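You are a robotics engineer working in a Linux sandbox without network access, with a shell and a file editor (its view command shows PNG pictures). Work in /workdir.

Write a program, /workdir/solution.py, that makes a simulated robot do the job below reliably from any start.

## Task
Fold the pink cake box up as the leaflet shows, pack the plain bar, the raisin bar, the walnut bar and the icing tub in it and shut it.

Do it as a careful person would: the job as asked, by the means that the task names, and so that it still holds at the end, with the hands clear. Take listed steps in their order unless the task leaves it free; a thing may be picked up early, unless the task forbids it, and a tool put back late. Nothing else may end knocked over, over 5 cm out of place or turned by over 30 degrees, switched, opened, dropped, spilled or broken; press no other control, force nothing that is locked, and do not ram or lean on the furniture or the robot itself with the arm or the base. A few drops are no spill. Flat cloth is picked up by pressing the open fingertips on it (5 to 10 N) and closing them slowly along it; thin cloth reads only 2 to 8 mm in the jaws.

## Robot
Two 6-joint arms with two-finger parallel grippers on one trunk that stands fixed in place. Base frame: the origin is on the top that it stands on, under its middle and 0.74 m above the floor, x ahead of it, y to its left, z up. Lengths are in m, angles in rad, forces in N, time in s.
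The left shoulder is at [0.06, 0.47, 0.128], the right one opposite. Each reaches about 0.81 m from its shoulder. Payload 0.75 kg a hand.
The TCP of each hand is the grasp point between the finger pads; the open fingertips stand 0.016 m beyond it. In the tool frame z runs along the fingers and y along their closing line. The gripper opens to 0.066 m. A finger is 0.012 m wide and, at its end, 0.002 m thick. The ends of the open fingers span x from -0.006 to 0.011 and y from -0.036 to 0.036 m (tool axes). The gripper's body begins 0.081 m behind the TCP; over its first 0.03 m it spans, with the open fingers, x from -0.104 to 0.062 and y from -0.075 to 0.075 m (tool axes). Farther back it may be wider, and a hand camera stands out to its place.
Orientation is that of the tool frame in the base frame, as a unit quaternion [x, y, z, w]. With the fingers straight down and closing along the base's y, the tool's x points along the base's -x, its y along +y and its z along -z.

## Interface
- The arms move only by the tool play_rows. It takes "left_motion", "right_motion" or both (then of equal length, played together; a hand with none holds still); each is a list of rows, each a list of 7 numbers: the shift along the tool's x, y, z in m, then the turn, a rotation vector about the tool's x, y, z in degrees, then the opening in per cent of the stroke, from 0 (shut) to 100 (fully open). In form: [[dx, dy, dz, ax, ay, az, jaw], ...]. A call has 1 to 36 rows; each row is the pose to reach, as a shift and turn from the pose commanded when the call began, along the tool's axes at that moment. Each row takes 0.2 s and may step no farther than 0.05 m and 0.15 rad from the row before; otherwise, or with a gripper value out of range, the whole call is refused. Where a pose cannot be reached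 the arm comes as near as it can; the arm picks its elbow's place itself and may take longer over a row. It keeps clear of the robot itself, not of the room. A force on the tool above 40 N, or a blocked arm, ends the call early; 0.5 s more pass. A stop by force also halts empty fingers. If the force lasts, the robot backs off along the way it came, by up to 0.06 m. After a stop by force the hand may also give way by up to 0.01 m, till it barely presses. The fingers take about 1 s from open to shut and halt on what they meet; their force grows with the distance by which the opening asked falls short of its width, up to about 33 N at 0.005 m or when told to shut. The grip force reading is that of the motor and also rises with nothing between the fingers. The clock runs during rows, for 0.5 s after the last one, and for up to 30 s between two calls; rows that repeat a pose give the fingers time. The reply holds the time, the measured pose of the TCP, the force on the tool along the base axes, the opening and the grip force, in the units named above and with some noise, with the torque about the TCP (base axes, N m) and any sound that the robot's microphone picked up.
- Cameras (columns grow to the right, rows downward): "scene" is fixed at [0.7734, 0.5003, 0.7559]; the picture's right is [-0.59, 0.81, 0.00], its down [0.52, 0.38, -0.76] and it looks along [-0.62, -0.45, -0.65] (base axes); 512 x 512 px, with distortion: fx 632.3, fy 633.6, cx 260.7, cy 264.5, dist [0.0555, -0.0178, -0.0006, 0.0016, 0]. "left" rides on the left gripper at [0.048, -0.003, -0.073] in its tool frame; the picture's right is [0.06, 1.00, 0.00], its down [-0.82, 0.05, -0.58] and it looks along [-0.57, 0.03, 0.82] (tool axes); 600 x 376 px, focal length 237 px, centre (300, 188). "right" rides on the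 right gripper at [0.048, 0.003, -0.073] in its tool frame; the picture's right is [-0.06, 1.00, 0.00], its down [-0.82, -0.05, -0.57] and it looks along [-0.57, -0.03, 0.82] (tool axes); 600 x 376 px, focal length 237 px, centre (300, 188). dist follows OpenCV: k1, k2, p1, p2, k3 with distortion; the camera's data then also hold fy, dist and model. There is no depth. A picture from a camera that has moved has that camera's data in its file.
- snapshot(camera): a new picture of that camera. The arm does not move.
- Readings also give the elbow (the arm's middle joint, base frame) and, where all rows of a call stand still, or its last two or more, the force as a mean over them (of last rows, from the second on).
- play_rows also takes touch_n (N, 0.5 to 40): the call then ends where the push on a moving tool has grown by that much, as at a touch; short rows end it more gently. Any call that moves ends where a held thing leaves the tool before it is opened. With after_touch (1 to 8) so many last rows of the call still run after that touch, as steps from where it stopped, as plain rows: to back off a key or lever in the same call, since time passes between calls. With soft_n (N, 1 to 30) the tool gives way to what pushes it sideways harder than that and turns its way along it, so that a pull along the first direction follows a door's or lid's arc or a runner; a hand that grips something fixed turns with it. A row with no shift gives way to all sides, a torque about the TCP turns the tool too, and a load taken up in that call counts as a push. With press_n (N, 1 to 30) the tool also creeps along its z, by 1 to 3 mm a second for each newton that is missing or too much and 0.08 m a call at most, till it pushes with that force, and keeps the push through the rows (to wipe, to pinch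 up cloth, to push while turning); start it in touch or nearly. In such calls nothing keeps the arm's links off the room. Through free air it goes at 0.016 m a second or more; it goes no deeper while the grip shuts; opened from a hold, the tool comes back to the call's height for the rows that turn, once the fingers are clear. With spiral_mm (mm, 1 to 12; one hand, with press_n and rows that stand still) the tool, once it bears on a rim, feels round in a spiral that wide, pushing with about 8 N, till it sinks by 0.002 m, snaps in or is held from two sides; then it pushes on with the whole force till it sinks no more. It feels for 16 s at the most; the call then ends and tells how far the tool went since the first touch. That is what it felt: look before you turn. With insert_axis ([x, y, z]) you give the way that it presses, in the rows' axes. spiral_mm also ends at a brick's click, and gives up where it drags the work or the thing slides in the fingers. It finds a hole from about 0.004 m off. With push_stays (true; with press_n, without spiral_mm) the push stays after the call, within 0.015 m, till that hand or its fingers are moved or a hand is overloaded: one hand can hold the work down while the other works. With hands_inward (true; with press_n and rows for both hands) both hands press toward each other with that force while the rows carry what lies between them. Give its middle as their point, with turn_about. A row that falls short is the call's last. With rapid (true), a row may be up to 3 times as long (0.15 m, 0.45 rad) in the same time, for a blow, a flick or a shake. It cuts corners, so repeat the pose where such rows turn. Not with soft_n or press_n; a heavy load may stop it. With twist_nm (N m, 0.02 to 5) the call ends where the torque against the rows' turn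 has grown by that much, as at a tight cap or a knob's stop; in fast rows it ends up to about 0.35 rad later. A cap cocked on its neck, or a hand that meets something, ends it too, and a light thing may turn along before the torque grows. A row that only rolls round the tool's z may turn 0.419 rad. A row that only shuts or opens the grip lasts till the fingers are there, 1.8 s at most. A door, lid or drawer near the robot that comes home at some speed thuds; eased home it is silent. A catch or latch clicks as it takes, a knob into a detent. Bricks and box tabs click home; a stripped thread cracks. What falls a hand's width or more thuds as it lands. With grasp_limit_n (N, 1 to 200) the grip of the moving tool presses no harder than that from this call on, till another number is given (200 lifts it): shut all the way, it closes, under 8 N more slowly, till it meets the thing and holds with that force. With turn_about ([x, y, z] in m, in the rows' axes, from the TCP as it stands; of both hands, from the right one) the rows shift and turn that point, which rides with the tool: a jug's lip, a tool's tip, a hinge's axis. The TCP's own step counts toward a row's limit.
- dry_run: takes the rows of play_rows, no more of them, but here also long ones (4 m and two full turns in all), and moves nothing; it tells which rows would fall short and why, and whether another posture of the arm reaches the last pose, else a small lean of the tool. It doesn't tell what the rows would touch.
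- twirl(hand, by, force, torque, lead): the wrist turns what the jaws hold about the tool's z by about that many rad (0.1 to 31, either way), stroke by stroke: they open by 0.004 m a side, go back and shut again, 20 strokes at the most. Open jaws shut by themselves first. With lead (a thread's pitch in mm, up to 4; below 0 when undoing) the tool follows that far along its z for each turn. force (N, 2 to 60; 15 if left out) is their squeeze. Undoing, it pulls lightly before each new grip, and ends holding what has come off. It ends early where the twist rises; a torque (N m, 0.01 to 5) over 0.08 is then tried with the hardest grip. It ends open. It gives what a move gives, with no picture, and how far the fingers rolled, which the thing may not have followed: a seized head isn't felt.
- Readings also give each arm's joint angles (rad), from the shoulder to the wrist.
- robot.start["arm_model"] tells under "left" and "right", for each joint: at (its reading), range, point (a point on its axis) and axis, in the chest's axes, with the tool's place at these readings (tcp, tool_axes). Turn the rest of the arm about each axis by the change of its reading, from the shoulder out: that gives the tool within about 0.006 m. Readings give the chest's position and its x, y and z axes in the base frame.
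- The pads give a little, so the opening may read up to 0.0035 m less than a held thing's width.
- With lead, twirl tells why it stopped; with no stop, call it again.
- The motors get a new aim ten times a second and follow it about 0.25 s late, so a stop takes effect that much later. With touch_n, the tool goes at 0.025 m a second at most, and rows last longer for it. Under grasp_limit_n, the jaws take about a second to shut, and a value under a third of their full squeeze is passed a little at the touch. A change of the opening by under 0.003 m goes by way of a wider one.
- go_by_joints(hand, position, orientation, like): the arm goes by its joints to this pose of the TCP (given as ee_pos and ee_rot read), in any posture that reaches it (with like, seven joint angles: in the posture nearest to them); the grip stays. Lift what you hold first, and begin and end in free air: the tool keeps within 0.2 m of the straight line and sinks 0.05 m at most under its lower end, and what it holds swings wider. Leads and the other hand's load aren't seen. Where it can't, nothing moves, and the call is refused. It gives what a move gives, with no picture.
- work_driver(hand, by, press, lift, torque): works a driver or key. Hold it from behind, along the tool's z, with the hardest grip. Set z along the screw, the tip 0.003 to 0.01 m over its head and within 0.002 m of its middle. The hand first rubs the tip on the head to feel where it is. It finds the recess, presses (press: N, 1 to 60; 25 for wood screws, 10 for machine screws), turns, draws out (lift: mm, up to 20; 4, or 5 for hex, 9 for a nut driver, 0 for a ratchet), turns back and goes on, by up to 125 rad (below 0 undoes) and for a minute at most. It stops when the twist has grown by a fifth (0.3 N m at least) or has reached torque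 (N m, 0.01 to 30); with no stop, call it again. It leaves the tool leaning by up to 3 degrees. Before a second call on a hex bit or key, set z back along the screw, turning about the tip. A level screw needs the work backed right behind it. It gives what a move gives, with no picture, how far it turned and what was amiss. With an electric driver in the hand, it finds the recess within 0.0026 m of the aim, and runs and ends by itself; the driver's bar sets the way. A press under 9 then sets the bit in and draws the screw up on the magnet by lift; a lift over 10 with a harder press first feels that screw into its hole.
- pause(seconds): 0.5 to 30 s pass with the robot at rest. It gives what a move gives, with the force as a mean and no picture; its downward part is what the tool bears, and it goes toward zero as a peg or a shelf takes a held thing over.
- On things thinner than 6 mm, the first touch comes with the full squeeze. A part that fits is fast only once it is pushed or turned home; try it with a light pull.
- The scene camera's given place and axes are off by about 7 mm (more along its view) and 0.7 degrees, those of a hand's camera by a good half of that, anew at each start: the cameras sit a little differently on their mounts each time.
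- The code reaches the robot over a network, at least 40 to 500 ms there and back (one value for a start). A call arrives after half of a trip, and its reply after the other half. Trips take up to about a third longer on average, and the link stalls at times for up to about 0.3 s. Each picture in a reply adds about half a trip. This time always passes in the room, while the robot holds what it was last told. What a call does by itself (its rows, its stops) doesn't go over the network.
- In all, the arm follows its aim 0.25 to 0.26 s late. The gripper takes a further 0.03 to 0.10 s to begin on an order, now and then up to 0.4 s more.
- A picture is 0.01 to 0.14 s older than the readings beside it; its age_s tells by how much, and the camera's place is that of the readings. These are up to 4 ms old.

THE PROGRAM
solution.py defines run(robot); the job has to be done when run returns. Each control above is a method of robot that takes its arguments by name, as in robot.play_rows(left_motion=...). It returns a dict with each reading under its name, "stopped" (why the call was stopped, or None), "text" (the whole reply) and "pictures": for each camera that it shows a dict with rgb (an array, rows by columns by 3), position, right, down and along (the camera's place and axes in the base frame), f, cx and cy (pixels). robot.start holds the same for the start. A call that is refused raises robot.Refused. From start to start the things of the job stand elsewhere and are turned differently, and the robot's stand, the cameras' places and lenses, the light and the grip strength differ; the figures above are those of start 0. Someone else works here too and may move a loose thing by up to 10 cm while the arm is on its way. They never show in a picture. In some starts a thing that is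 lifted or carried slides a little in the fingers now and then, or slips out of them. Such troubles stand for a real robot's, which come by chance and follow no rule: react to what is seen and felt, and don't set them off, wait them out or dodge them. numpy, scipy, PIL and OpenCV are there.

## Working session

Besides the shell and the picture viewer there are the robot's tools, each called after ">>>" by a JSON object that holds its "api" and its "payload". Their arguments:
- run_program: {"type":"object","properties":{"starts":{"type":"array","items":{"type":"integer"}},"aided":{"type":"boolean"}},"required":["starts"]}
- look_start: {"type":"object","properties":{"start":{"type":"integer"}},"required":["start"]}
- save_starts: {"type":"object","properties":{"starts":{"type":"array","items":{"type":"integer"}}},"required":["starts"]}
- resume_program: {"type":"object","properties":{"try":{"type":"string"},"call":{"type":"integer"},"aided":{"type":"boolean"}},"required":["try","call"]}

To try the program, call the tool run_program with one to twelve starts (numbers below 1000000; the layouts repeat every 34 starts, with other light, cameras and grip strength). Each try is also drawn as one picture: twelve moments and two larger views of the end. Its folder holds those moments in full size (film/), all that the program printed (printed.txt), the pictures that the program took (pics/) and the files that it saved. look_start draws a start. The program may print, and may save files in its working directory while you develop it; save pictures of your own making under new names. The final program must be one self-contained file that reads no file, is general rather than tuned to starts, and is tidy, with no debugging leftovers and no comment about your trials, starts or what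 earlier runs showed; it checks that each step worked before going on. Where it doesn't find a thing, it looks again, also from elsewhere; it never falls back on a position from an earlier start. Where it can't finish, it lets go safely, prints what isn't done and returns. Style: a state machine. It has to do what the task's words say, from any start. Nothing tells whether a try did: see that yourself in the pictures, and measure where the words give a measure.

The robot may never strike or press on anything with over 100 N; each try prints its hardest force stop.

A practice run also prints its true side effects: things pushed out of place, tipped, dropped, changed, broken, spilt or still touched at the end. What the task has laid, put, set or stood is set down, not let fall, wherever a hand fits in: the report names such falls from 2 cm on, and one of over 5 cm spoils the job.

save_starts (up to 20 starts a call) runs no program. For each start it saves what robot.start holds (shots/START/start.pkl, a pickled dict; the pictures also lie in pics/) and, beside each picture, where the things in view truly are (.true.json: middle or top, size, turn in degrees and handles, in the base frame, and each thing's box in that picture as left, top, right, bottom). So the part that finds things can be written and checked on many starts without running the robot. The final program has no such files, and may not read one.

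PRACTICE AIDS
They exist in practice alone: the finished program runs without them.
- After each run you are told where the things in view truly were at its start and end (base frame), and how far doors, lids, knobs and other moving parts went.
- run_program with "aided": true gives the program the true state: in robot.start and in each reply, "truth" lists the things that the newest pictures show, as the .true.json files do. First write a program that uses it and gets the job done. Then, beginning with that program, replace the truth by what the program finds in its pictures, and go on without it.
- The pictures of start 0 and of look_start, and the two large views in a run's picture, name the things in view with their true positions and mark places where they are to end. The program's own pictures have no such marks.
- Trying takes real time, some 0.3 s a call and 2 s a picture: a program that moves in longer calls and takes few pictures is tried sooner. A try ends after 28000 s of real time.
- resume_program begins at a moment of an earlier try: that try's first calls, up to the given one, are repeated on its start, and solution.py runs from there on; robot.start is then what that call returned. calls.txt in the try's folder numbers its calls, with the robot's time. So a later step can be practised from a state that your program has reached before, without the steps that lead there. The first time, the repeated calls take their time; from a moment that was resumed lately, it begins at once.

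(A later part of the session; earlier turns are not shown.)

View /workdir/v/a.png

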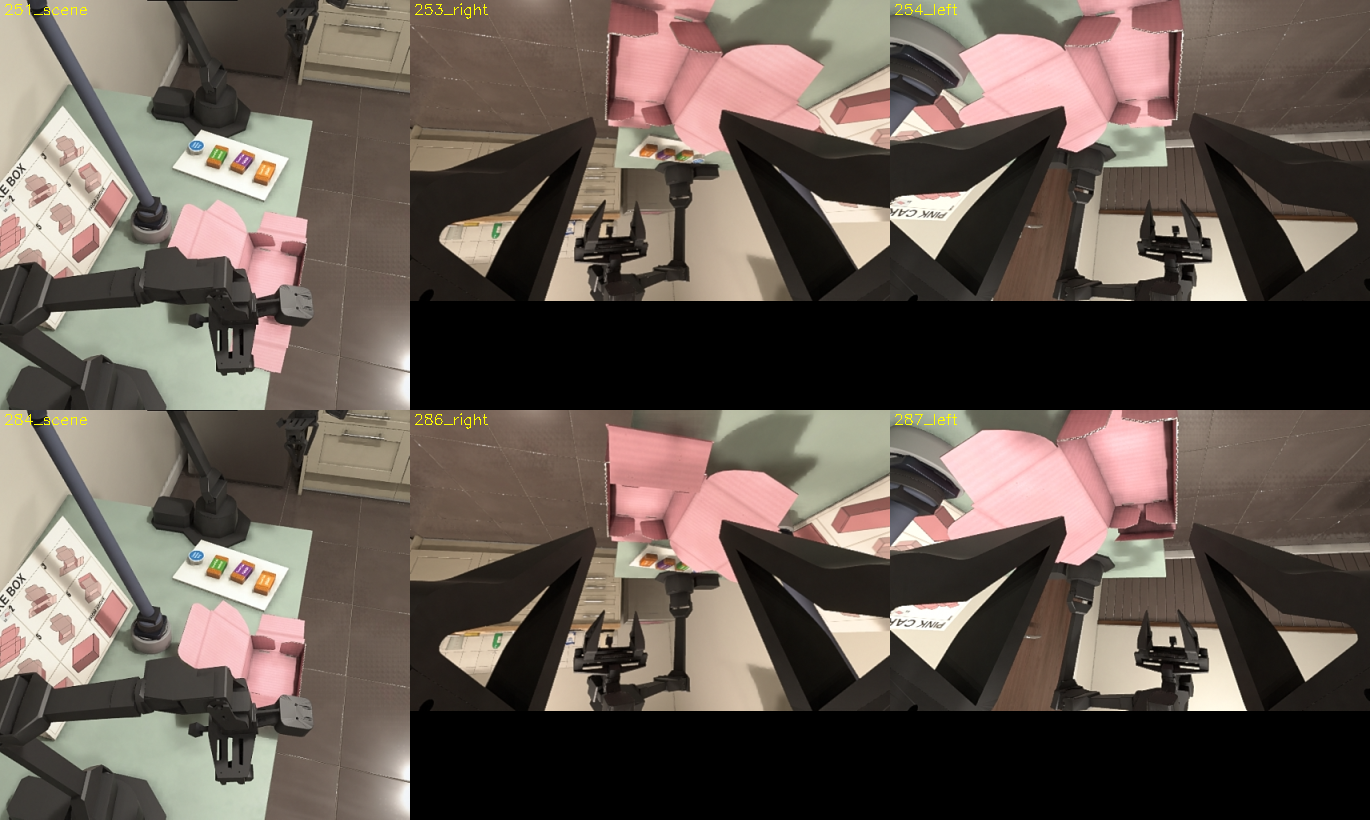

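```bash
cd /workdir && for r in 030 031 032 033 034; do echo "# $r"; grep -hE "^\[[0-9]+\] (up|nearly|level|dipped|down|pinched|let go) " runs/${r}_start12/printed.txt | sed -E 's/box\[[^]]*\]//; s/ lid=[-0-9]+//' | cut -c1-130; done; grep -hA2 "overbent" runs/043_start*/out.txt | cut -c1-130; grep -A2 -E "level|pinched" runs/043_start29/out.txt | head -8 | cut -c1-130
```

```text
# 030
[236] up  fe-=84 in-=8 top-=19 out-=61 front=83 be-=97 back=58 fe+=85 be+=91
[238] level  fe-=128 in-=47 top-=29 out-=100 front=76 back=62 fe+=85
[241] down  fe-=152 in-=84 top-=-2 out-=110 front=78 be-=145 back=70 fe+=85 be+=91
[243] pinched  fe-=158 in-=96 top-=-11 out-=114 front=73 be-=159 back=76 fe+=85 be+=91
[245] let go  fe-=167 in-=78 top-=8 out-=116 front=78 be-=162 back=69 fe+=85 be+=91
# 031
[265] up  fe-=87 in-=6 top-=17 out-=77 front=80 be-=86 back=75 fe+=84
[270] nearly  fe-=101 in-=13 top-=47 out-=92 front=80 back=75 fe+=84
[273] level  fe-=102 in-=54 top-=39 out-=92 front=80 back=76 fe+=84
[277] dipped  fe-=94 in-=96 top-=23 out-=91 front=80 be-=93 back=76 fe+=84 be+=80
[281] down  fe-=90 in-=119 top-=31 out-=90 front=80 be-=90 back=78 fe+=84 be+=80
[283] pinched  tilt1 z3 fe-=90 in-=119 top-=43 out-=90 front=81 be-=90 back=79 be+=80
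[285] let go  fe-=89 in-=106 top-=34 out-=89 front=82 be-=89 back=80 be+=80
# 032
# 033
[244] up  fe-=88 in-=6 top-=18 out-=78 front=85 be-=88 back=84 fe+=89 be+=98 wing-=19
[249] nearly  fe-=92 in-=13 out-=91 front=85 be-=91 back=84 fe+=89 be+=98 wing-=19
[252] level  fe-=90 in-=13 out-=90 front=85 be-=90 back=84 fe+=89 be+=98 wing-=19
[256] dipped  fe-=90 in-=22 top-=98 out-=90 front=85 be-=90 back=85 be+=98 wing-=19 wing+=-19
[260] down  fe-=90 in-=66 top-=98 out-=89 front=86 be-=90 back=86 be+=98 wing-=19 wing+=-19
[262] pinched  tilt2 z4 fe-=90 in-=110 top-=70 out-=90 front=86 be-=90 back=86 be+=98 wing-=19 wing+=-19
[264] let go  fe-=90 in-=105 top-=74 out-=90 front=86 be-=90 back=86 be+=98 wing-=19 wing+=-19
# 034
[282] up  fe-=90 in-=96 top-=83 out-=90 front=89 be-=90 back=84 out+=78 top+=16 in+=7
[287] nearly  in-=96 top-=83 out-=90 be-=90 back=84 out+=90 fe+=90 be+=90 top+=49 in+=14
[290] level  fe-=90 in-=96 top-=83 out-=90 be-=90 back=84 out+=90 fe+=90 be+=90 top+=77 in+=13
[294] dipped  in-=96 top-=83 front=89 back=85 out+=90 fe+=90 be+=90 top+=95 in+=24 wing-=12 wing+=-6
[298] down  top-=83 front=89 back=86 out+=89 fe+=90 be+=90 top+=96 in+=68 wing-=12 wing+=-6
[300] pinched  tilt1 z4 top-=83 front=87 back=86 out+=90 fe+=90 be+=90 top+=70 in+=110 wing-=12 wing+=-6
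[302] let go  top-=83 front=87 back=86 out+=90 fe+=90 be+=90 top+=74 in+=103 wing-=12 wing+=-6
[110]   overbent box[303. -87.  17.] be-=-42 back=154 wing-=4 lid=-78
[110]     r tip[ -7.8 -80.1  49.3] F[-6.8 -7.1  7.9] w2
[110]     l tip[ 36.  -17.2   4.6] F[ 3.   4.2 20.8] w0
--
[176]   overbent box[322. -95.   0.] fe-=-27 front=150 back=82 fe+=-27 be+=-26
[176]     r tip[ 23.8 -15.2  25.9] F[ 4.  -0.9  9.8] w0
[176]     l tip[-20.   52.2   4.9] F[ 0.7  0.5 15.6] w0
--
[110]   overbent box[313. -81.  20.] back=153 lid=-80 be-=-36 wing-=2
[110]     r tip[ -7.8 -81.6  49. ] F[-3.1 -6.   2.4] w2
[110]     l tip[ 34.9 -14.8   5. ] F[ 3.6  4.9 22.1] w0
--
[161]   overbent box[303. -96.  25.] back=156 lid=-72 be-=-36
[161]     r tip[-11.4 -69.8  50.4] F[-8.8 -3.6 20.8] w1
[161]     l tip[28.5 -9.1  5.6] F[ 1.7  2.4 22.1] w0
--
[207]   overbent box[320. -96.  -3.] be+=-29 fe+=-21 back=82 front=148 fe-=-21
[207]     r tip[ 24.4 -15.   25.8] F[ 5.9  0.1 10. ] w0
[207]     l tip[-18.7  53.9   4.8] F[-0.1 -0.2 15.8] w0
--
[110]   overbent box[303. -96.  20.] back=154 lid=-75 be-=-42
[110]     r tip[ -6.  -79.8  51.4] F[-7.3 -8.5 19.8] w1
[110]     l tip[ 38.8 -10.5   5.1] F[ 3.   3.9 22.3] w0
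--
[160]   overbent box[317. -92.  -1.] fe+=-25 be+=-27 front=150 back=82 fe-=-25
[160]     r tip[ 24.2 -14.6  25. ] F[ 6.2 -0.5 10. ] w0
[160]     l tip[-19.7  54.6   4.8] F[-0.3 -0.9 16.4] w0
[318]   level box[327. -93.   0.] be+=87 fe+=89 back=76 front=84 fe-=114 in-=56 top-=38 out-=93 be-=99
[318]     r tip[  0.5 -80.8  49.8] F[-1.4 -3.5  1.8] w46
[318]     l tip[-8.9 23.9 -0.2] F[ 0.3  1.3 17.6] w0
[325]   pinched box[326. -92.   0.] tilt2 z7 be+=87 back=80 front=84 fe-=90 in-=124 top-=54 out-=90 be-=90
[325]     r tip[  1.3 -93.5  24.6] F[-2.1 -1.6 -0.6] w7
[325]     l tip[-10.6  95.  148.2] F[ 2.  -3.5  0.2] w0
--
[346]   level box[412. -92.  24.] tilt152 z-652 
```

```bash
cd /workdir; ls; wc -l src/*.py dev/*.py
```

```text
__pycache__
cal
dev
geo.py
pics
rect.py
runs
shots
solution.py
src
start0
v
   122 src/p0_math.py
    83 src/p1_blank.py
   235 src/p2_rig.py
   235 src/p3_vision.py
   115 src/p4_moves.py
    65 src/p5_sight.py
   319 src/p6_steps.py
   139 src/p7_machine.py
    11 dev/base.py
    79 dev/dry.py
    23 dev/e1.py
    15 dev/e10.py
    19 dev/e11.py
    18 dev/e2.py
    22 dev/e3.py
    19 dev/e4.py
    11 dev/e5.py
    17 dev/e6.py
    19 dev/e7.py
     9 dev/e8.py
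    18 dev/e9.py
    33 dev/errfit.py
    21 dev/ex.py
    78 dev/fitcal.py
    33 dev/kin.py
   106 dev/lib.py
   107 dev/model.py
    19 dev/prof.py
    31 dev/servo.py
    24 dev/servo2.py
    18 dev/show.py
    33 dev/st.py
     5 dev/t.py
    15 dev/t_dry.py
    16 dev/t_edge.py
    12 dev/t_k.py
     7 dev/t_scene.py
    16 dev/t_self.py
    16 dev/t_tips.py
    99 dev/xl.py
  2282 total
```

```bash
cd /workdir; cat src/p0_math.py src/p1_blank.py src/p2_rig.py
```

```text
"""Fold the pink cake box, pack it and shut it.

Lengths are in mm, hinge and tool angles in degrees, joint angles in rad. A side is +1 (left) or -1 (right).
The box frame lies in the middle of the box's floor, x toward the front wall, y toward the left wall.
"""
from collections import Counter

import cv2
import numpy as np
from scipy import ndimage
from scipy.optimize import least_squares
from scipy.spatial.transform import Rotation

LEFT, RIGHT = 1, -1
SIDES = (RIGHT, LEFT)
UP = np.array([0.0, 0.0, 1.0])


class Setback(Exception):
    """An attempt went wrong; it may be made again."""


class Failed(Exception):
    """A step cannot be finished."""


# ---------------------------------------------------------------- geometry

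def vec(*values):
    return np.array(values, float)


def unit(v):
    return v / (np.linalg.norm(v, axis=-1, keepdims=True) + 1e-12)


def turn(rotvec):
    return Rotation.from_rotvec(rotvec).as_matrix()


def turn_of(matrix):
    return Rotation.from_matrix(matrix).as_rotvec()


def rx(a):
    c, s = np.cos(a), np.sin(a)
    return np.array([[1, 0, 0], [0, c, -s], [0, s, c]])


def ry(a):
    c, s = np.cos(a), np.sin(a)
    return np.array([[c, 0, s], [0, 1, 0], [-s, 0, c]])


def rz(a):
    c, s = np.cos(a), np.sin(a)
    return np.array([[c, -s, 0], [s, c, 0], [0, 0, 1]])


def sin(degrees):
    return np.sin(np.radians(degrees))


def cos(degrees):
    return np.cos(np.radians(degrees))


def ramp(x, xs, ys):
    return float(np.interp(x, xs, ys))


def wrap(angle, period=360.0):
    return (angle + period / 2) % period - period / 2


# ---------------------------------------------------------------- the arms' kinematics

TOOL_AXES = np.array([[0, 0, 1.0], [0, 1, 0], [-1, 0, 0]])
UPPER_ARM, ELBOW_OFFSET, FOREARM, HAND, FINGERTIP = 300.0, 60.0, 300.0, 199.7, 16.0
JOINT_RANGE = np.array([[-3.05, 3.05], [-1.81, 1.22], [0.04, 3.1], [-3.05, 3.05], [-1.83, 2.19], [-3.05, 3.05]])
STROKE = 66.0


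def tool(heading, pitch, roll=0.0):
    """The fingers point along a heading, pitch below level; with no roll the jaws close level, camera beneath."""
    return rz(np.radians(heading)) @ ry(np.radians(pitch)) @ TOOL_AXES @ rz(np.radians(roll))


def chain(side, q):
    """Axes and places of the six joints, and the pose of the fingertips."""
    shoulder = vec(60, 470 * side, 128)
    waist = rz(-side * q[0])
    elbow = shoulder + waist @ ry(q[1]) @ vec(ELBOW_OFFSET, 0, UPPER_ARM)
    forearm = waist @ ry(q[1] + q[2] - np.pi / 2) @ rx(-side * q[3])
    wrist = elbow + forearm[:, 0] * FOREARM
    hand = forearm @ ry(q[4]) @ rx(-side * q[5]) @ TOOL_AXES
    axes = np.array([-side * UP, waist[:, 1], waist[:, 1], -side * forearm[:, 0], forearm[:, 1], -side * hand[:, 2]])
    places = np.array([shoulder, shoulder, elbow, wrist, wrist, wrist])
    return axes, places, wrist + hand[:, 2] * (HAND + FINGERTIP), hand


def forward(side, q):
    return chain(side, q)[2:]


def inverse(side, tip, hand, near):
    """The joint angles nearest to near that put the fingertips at a pose."""
    wrist = tip - hand[:, 2] * (HAND + FINGERTIP) - vec(60, 470 * side, 128)
    upper, bend = np.hypot(UPPER_ARM, ELBOW_OFFSET), np.arctan2(ELBOW_OFFSET, UPPER_ARM)
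    reach = np.linalg.norm(wrist)
    if reach > upper + FOREARM - 0.5:
        raise Setback("a pose is out of reach")
    heading = np.arctan2(wrist[1], wrist[0])
    lift = np.arccos((upper ** 2 + reach ** 2 - FOREARM ** 2) / (2 * upper * reach))
    q1 = np.arctan2(np.hypot(*wrist[:2]), wrist[2]) - lift - bend
    q2 = np.pi + bend - np.arccos((upper ** 2 + FOREARM ** 2 - reach ** 2) / (2 * upper * FOREARM))
    m = (rz(heading) @ ry(q1 + q2 - np.pi / 2)).T @ hand @ TOOL_AXES.T
    options = [vec(-side * heading, q1, q2, -side * np.arctan2(g * m[1, 0], -g * m[2, 0]),
                   g * np.arccos(np.clip(m[0, 0], -1, 1)), -side * np.arctan2(g * m[0, 1], g * m[0, 2]))
               for g in (1, -1)]
    return min(options, key=lambda q: np.abs(wrap(q - near, 2 * np.pi))[3:] @ vec(1, 1, 0.3))


# ---------------------------------------------------------------- the blank

def blank_panels():
    """Each panel's parent, a point on its crease, the crease's axis and its outline, on the flat blank."""
    def across(*half):
        return list(half) + [(x, -y) for x, y in reversed(half)]

    panels = {
        "floor": (None, None, None, across((-61, 96), (61, 96))),
        "front": ("floor", (61, 0), (0, -1), across((61, 93.5), (117, 93.5), (117, 10), (110, 7), (107, 0.1))),
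        "back": ("floor", (-61, 0), (0, 1), across((-118, 93.5), (-61, 93.5))),
        "lid": ("back", (-118, 0), (0, 1), across((-238, 88), (-118, 88))),
        "tuck": ("lid", (-238, 0), (0, 1), across((-289, 70), (-285, 79.5), (-276, 83.5), (-238, 83.5))),
    }
    ear = [(63, 93.5), (115.5, 93.5), (113.5, 125), (100.5, 150), (66, 150), (63, 147)]
    wing = [(-119.5, 88), (-124.5, 101), (-137.5, 115), (-155, 127.5), (-171, 136), (-215, 136), (-231.5, 88)]
    for s in SIDES:
        for kind, parent, crease, outline in (
                ("front ear", "front", 93.5, ear),
                ("back ear", "back", 93.5, [(-x, y) for x, y in ear]),
                ("wing", "lid", 88, wing),
                ("outer", "floor", 96, [(-61, 96), (61, 96), (61, 153), (-61, 153)]),
                ("top", ("outer", s), 153, [(-59, 153), (59, 153), (59, 157.7), (-59, 157.7)]),
                ("inner", ("top", s), 157.7, [(-57.5, 157.7), (57.5, 157.7), (55.5, 213), (-55.5, 213)])):
            panels[kind, s] = (parent, (0, s * crease), (s, 0), [(x, s * y) for x, y in outline])
    return panels


PANELS = blank_panels()
HINGES = [name for name in PANELS if name != "floor"]
HALF_CARD = 1.0


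def rim_samples(outline, spacing=4.0):
    """Points along an outline, each with the outline's direction there."""
    corners = np.array([(x, y, 0.0) for x, y in outline])
    points, ways = [], []
    for a, b in zip(corners, np.roll(corners, -1, 0)):
        count = int(np.linalg.norm(b - a) / spacing)
        points += [a + (b - a) * (k + 0.5) / count for k in range(count)]
        ways += [unit(b - a)] * count
    return np.array(points), np.array(ways)


RIMS = {name: rim_samples(panel[3]) for name, panel in PANELS.items()}


class Box:
    """Where the box lies and how far each crease is bent."""

    def __init__(self, x, y, yaw, angles=None):
        self.place = vec(x, y, yaw)
        self.angles = {name: 0.0 for name in HINGES} | (angles or {})

    def bent(self, angles):
        return Box(*self.place, self.angles | angles)

    @property
    def axes(self):
        return rz(np.radians(self.place[2]))

    def at(self, *point):
        return self.axes @ vec(*point) + vec(*self.place[:2], 0)

    def own(self, point):
        """A point of the base frame in the box frame."""
        return (point - self.at(0, 0, 0)) @ self.axes

    def frames(self):
        """For each panel, the turn and shift that take its place on the flat blank into the base frame."""
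        frames = {"floor": (self.axes, self.at(0, 0, HALF_CARD))}
        for name in HINGES:
            parent, crease, axis, _ = PANELS[name]
            axes, shift = frames[parent]
            bend, crease = turn(vec(*axis, 0) * np.radians(self.angles[name])), vec(*crease, 0)
            frames[name] = (axes @ bend, shift + axes @ (crease - bend @ crease))
        return frames

    def outlines(self):
        return {name: np.array([(x, y, 0.0) for x, y in PANELS[name][3]]) @ axes.T + shift
                for name, (axes, shift) in self.frames().items()}


# ---------------------------------------------------------------- moving the arms

JOINT_FRICTION = vec(1.7, 12, 8, 2.7, 4, 2.7) / 1000
JOINT_STIFFNESS = vec(70, 170, 185, 100, 130, 9) * 1000
ROWS_PER_CALL = 36


def camera_mount(side):
    """Place and axes of a hand's camera in the frame of the fingertips."""
    along = unit(vec(-0.574, 0.034 * side, 0.818))
    right = vec(0.06 * side, 0.998, 0)
    right = unit(right - along * (right @ along))
    return vec(47.7, -2.7 * side, -73.2 - FINGERTIP), np.column_stack([right, np.cross(along, right), along])


def sag(side, q):
    """How far each joint's command lies beyond the joint when it only bears the arm."""
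    axes, places, _, hand = chain(side, q)

    def rise(joint, arm):
        return np.cross(axes[joint], arm)[2]

    return vec(0, 44e-6 * rise(1, places[3] - places[1]), 23e-6 * rise(2, places[3] - places[2]),
               rise(3, 0.010 * hand[:, 2] - 0.0023 * hand[:, 0]), rise(4, 0.004 * hand[:, 2] - 0.001 * hand[:, 0]), 0)


def give(side, q, force):
    """How far each joint's command must lead for the fingertips to push with a force."""
    axes, places, tip, _ = chain(side, q)
    return np.cross(axes, tip - places) @ force / JOINT_STIFFNESS


def stride(side, start, end):
    """The way between two postures, in rows of the greatest length."""
    (tip, hand), (new_tip, new_hand) = forward(side, start), forward(side, end)
    return max(np.linalg.norm(new_tip - tip) / 44, np.linalg.norm(turn_of(new_hand @ hand.T)) / 0.14)


class Arm:
    """One arm: its readings, their errors, and what it is believed to have been told."""

    def __init__(self, side, reading):
        self.side, self.name = side, "left" if side == LEFT else "right"
        self.errors = np.zeros(15)  # joint offsets, shift of the base, shift and turn of the camera
        self.way = np.zeros(6)  # the way each joint last went, -1 to 1
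        self.jaw = STROKE
        self.read(reading)
        self.resync()

    def read(self, reading):
        self.q = np.delete(reading[self.name + "_joint angles"], 2)
        self.force = vec(*reading[self.name + "_force"])
        self.width = 1000 * reading[self.name + "_width"]

    def resync(self):
        """Take the arm as standing free where it is read."""
        self.aim = self.q.copy()
        self.told = self.q + sag(self.side, self.q) + JOINT_FRICTION * self.way

    def relocate(self, aim):
        """Take the command as lying elsewhere than was believed."""
        self.aim, self.told = aim, self.told + aim - self.aim

    def pose(self, q=None, errors=None):
        """True pose of the fingertips."""
        errors = self.errors if errors is None else errors
        tip, hand = forward(self.side, (self.q if q is None else q) + errors[:6])
        return tip + errors[6:9], hand

    def camera(self, q, errors=None):
        errors = self.errors if errors is None else errors
        (tip, hand), (place, axes) = self.pose(q, errors), camera_mount(self.side)
        return tip + hand @ (place + errors[9:12]), hand @ turn(errors[12:15]) @ axes

    def joints(self, tip, hand, near=None):
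        near = self.aim if near is None else near
        return inverse(self.side, tip - self.errors[6:9], hand, near) - self.errors[:6]

    def posture(self, tip, hand, wrist=1):
        """The joint angles for a pose with the wrist bent the usual way (1) or the other (-1)."""
        q = self.joints(tip, hand)
        return q if q[4] * wrist > 0 else self.joints(tip, hand, q * vec(1, 1, 1, 1, -1, 1) + vec(0, 0, 0, np.pi, 0, np.pi))

    def leaning(self, waypoint, force):
        """The waypoint to command so that the fingertips rest at this one while they push with a force."""
        tip, hand, jaw = waypoint
        q = self.joints(tip, hand)
        return (*self.pose(q + give(self.side, q, force)), jaw)

    def line(self, waypoints, step=20.0, swing=7.0, after=None):
        """Rows along straight lines through (tip, hand, jaw) waypoints; None keeps a part as it is."""
        q, jaw = after[-1] if after else (self.aim, self.jaw)
        (tip, hand), rows = self.pose(q), []
        for waypoint in waypoints:
            new_tip, new_hand, new_jaw = (*waypoint, None, None)[:3]
            shift = np.zeros(3) if new_tip is None else new_tip - tip
            twist = np.zeros(3) if new_hand is None else turn_of(new_hand @ hand.T)
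            opening = 0.0 if new_jaw is None else new_jaw - jaw
            count = int(max(np.linalg.norm(shift) / step, np.degrees(np.linalg.norm(twist)) / swing,
                            abs(opening) / 13) + 0.999) or 1
            for k in np.arange(1, count + 1) / count:
                q = self.joints(tip + shift * k, turn(twist * k) @ hand, q)
                rows.append((q, jaw + opening * k))
            tip, hand, jaw = tip + shift, turn(twist) @ hand, jaw + opening
        return rows

    def still(self, count):
        return [(self.aim, self.jaw)] * count

    def sweep(self, goal, jaw=None):
        """Rows straight through the joints to a posture."""
        postures = np.linspace(self.aim, goal, 13)
        count = int(15 * max(stride(self.side, a, b) for a, b in zip(postures, postures[1:]))) + 1
        return [(self.aim + (goal - self.aim) * (k + 1) / count, self.jaw if jaw is None else jaw)
                for k in range(count)]

    def command(self, rows):
        """The commands for rows, led by what sag and friction will take away and cut to the length of a step."""
        commands = []
        for q, jaw in rows:
            if (q < JOINT_RANGE[:, 0]).any() or (q > JOINT_RANGE[:, 1]).any():
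                raise Setback(f"a pose is beyond the joints of the {self.name} arm")
            self.way = np.clip(self.way + (q - self.aim) / (0.001 + 0.5 * JOINT_FRICTION), -1, 1)
            told = q + sag(self.side, q) + JOINT_FRICTION * self.way
            count = int(stride(self.side, self.told, told)) + 1
            commands += [(self.told + (told - self.told) * (k + 1) / count, jaw) for k in range(count)]
            self.aim, self.jaw, self.told = q, jaw, told
        return commands

    def encode(self, start, commands):
        """Commands as the robot takes them: shifts and turns from the command at the start."""
        tip, hand = forward(self.side, start)
        motion = []
        for told, jaw in commands:
            new_tip, new_hand = forward(self.side, told)
            shift = hand.T @ (new_tip - tip - (new_hand[:, 2] - hand[:, 2]) * FINGERTIP) / 1000
            motion.append([*map(float, shift), *map(float, np.degrees(turn_of(hand.T @ new_hand))),
                           float(np.clip(100 * jaw / STROKE, 0, 100))])
        return motion


class Rig:
    """Both arms and the cameras."""

    def __init__(self, robot):
        self.robot = robot
        self.arms = {side: Arm(side, robot.start) for side in SIDES}
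        self.scene_pose = None
        self.reply = robot.start

    def take(self, reply):
        self.reply = reply
        for arm in self.arms.values():
            arm.read(reply)

    def play(self, rows, free=True, **options):
        """Play rows of one arm or both; tells whether they ended at a touch that was asked for."""
        commands = {arm: [(arm.told, arm.jaw)] + arm.command(own) for arm, own in rows.items()}
        length = max(map(len, commands.values()))
        commands = {arm: own + own[-1:] * (length - len(own)) for arm, own in commands.items()}
        for last in range(0, length - 1, ROWS_PER_CALL):
            motions = {arm.name + "_motion": arm.encode(own[last][0], own[last + 1:last + 1 + ROWS_PER_CALL])
                       for arm, own in commands.items()}
            self.take(self.robot.play_rows(**motions, **options))
            if self.reply["stopped"]:
                break
        stopped = self.reply["stopped"]
        if free or stopped:
            for arm in rows:
                arm.resync()
        if stopped and "as was asked" not in stopped:
            raise Setback(stopped)
        return bool(stopped)

    def move(self, arm, *waypoints, step=20.0, swing=7.0, free=True, **options):
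        return self.play({arm: arm.line(waypoints, step, swing)}, free, **options)

    def settle(self, arm, tip, hand, tolerance=1.5):
        """Take out what a move through free air has left undone."""
        for _ in range(3):
            now_tip, now_hand = arm.pose()
            if np.linalg.norm(now_tip - tip) < tolerance and np.linalg.norm(turn_of(hand @ now_hand.T)) < 0.02:
                break
            self.move(arm, (tip, hand), (None,))
        if np.linalg.norm(arm.pose()[0] - tip) > 7:
            raise Setback(f"the {arm.name} hand does not get to its place")

    def reach(self, arm, *waypoints, **options):
        self.move(arm, *waypoints, **options)
        self.settle(arm, *waypoints[-1][:2])

    def swing(self, arm, goal, jaw=None):
        """Go to a posture straight through the joints."""
        if goal[4] * arm.q[4] < 0:
            tip, hand = forward(arm.side, goal)
            self.take(self.robot.go_by_joints(
                hand=arm.name, position=list(map(float, (tip - hand[:, 2] * FINGERTIP) / 1000)),
                orientation=list(map(float, Rotation.from_matrix(hand).as_quat())),
                like=list(map(float, np.insert(goal, 2, 0.0)))))
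            arm.resync()
        self.play({arm: arm.sweep(goal, jaw)})

    def press(self, rows, force):
        """Play rows while pressing down on what lies just below the fingertips."""
        down = unit(sum(forward(arm.side, arm.told)[1].T @ -UP for arm in rows))
        self.play(rows, False, press_n=force, insert_axis=list(map(float, down)))
        for arm in rows:
            (tip, hand), sunk = arm.pose(arm.aim), arm.pose(arm.q + give(arm.side, arm.q, -force * UP))[0]
            arm.relocate(arm.joints(vec(tip[0], tip[1], sunk[2]), hand))

    def pin(self, arm, force):
        """Press straight down on what lies just below the fingertips, and keep pressing."""
        tip, hand = forward(arm.side, arm.told)
        way = unit(forward(arm.side, arm.told + give(arm.side, arm.told, -UP))[0] - tip)
        self.play({arm: arm.still(12)}, False, press_n=float(force * -way[2]), push_stays=True,
                  insert_axis=list(map(float, hand.T @ way)))
        arm.relocate(arm.q + give(arm.side, arm.q, -force * UP))

    def pause(self, seconds):
        self.take(self.robot.pause(seconds=seconds))

    def look(self, arm=None):
        """A new picture of a hand's camera, or of the scene camera."""
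        name = arm.name if arm else "scene"
        view = View(self.robot.snapshot(camera=name)["pictures"][name])
        if arm:
            place, axes = camera_mount(arm.side)
            hand = view.axes @ axes.T
            view.arm, view.q = arm, inverse(arm.side, view.place - hand @ place, hand, arm.q)
            view.place, view.axes = arm.camera(view.q)
        elif self.scene_pose:
            view.place, view.axes = self.scene_pose
        return view
```

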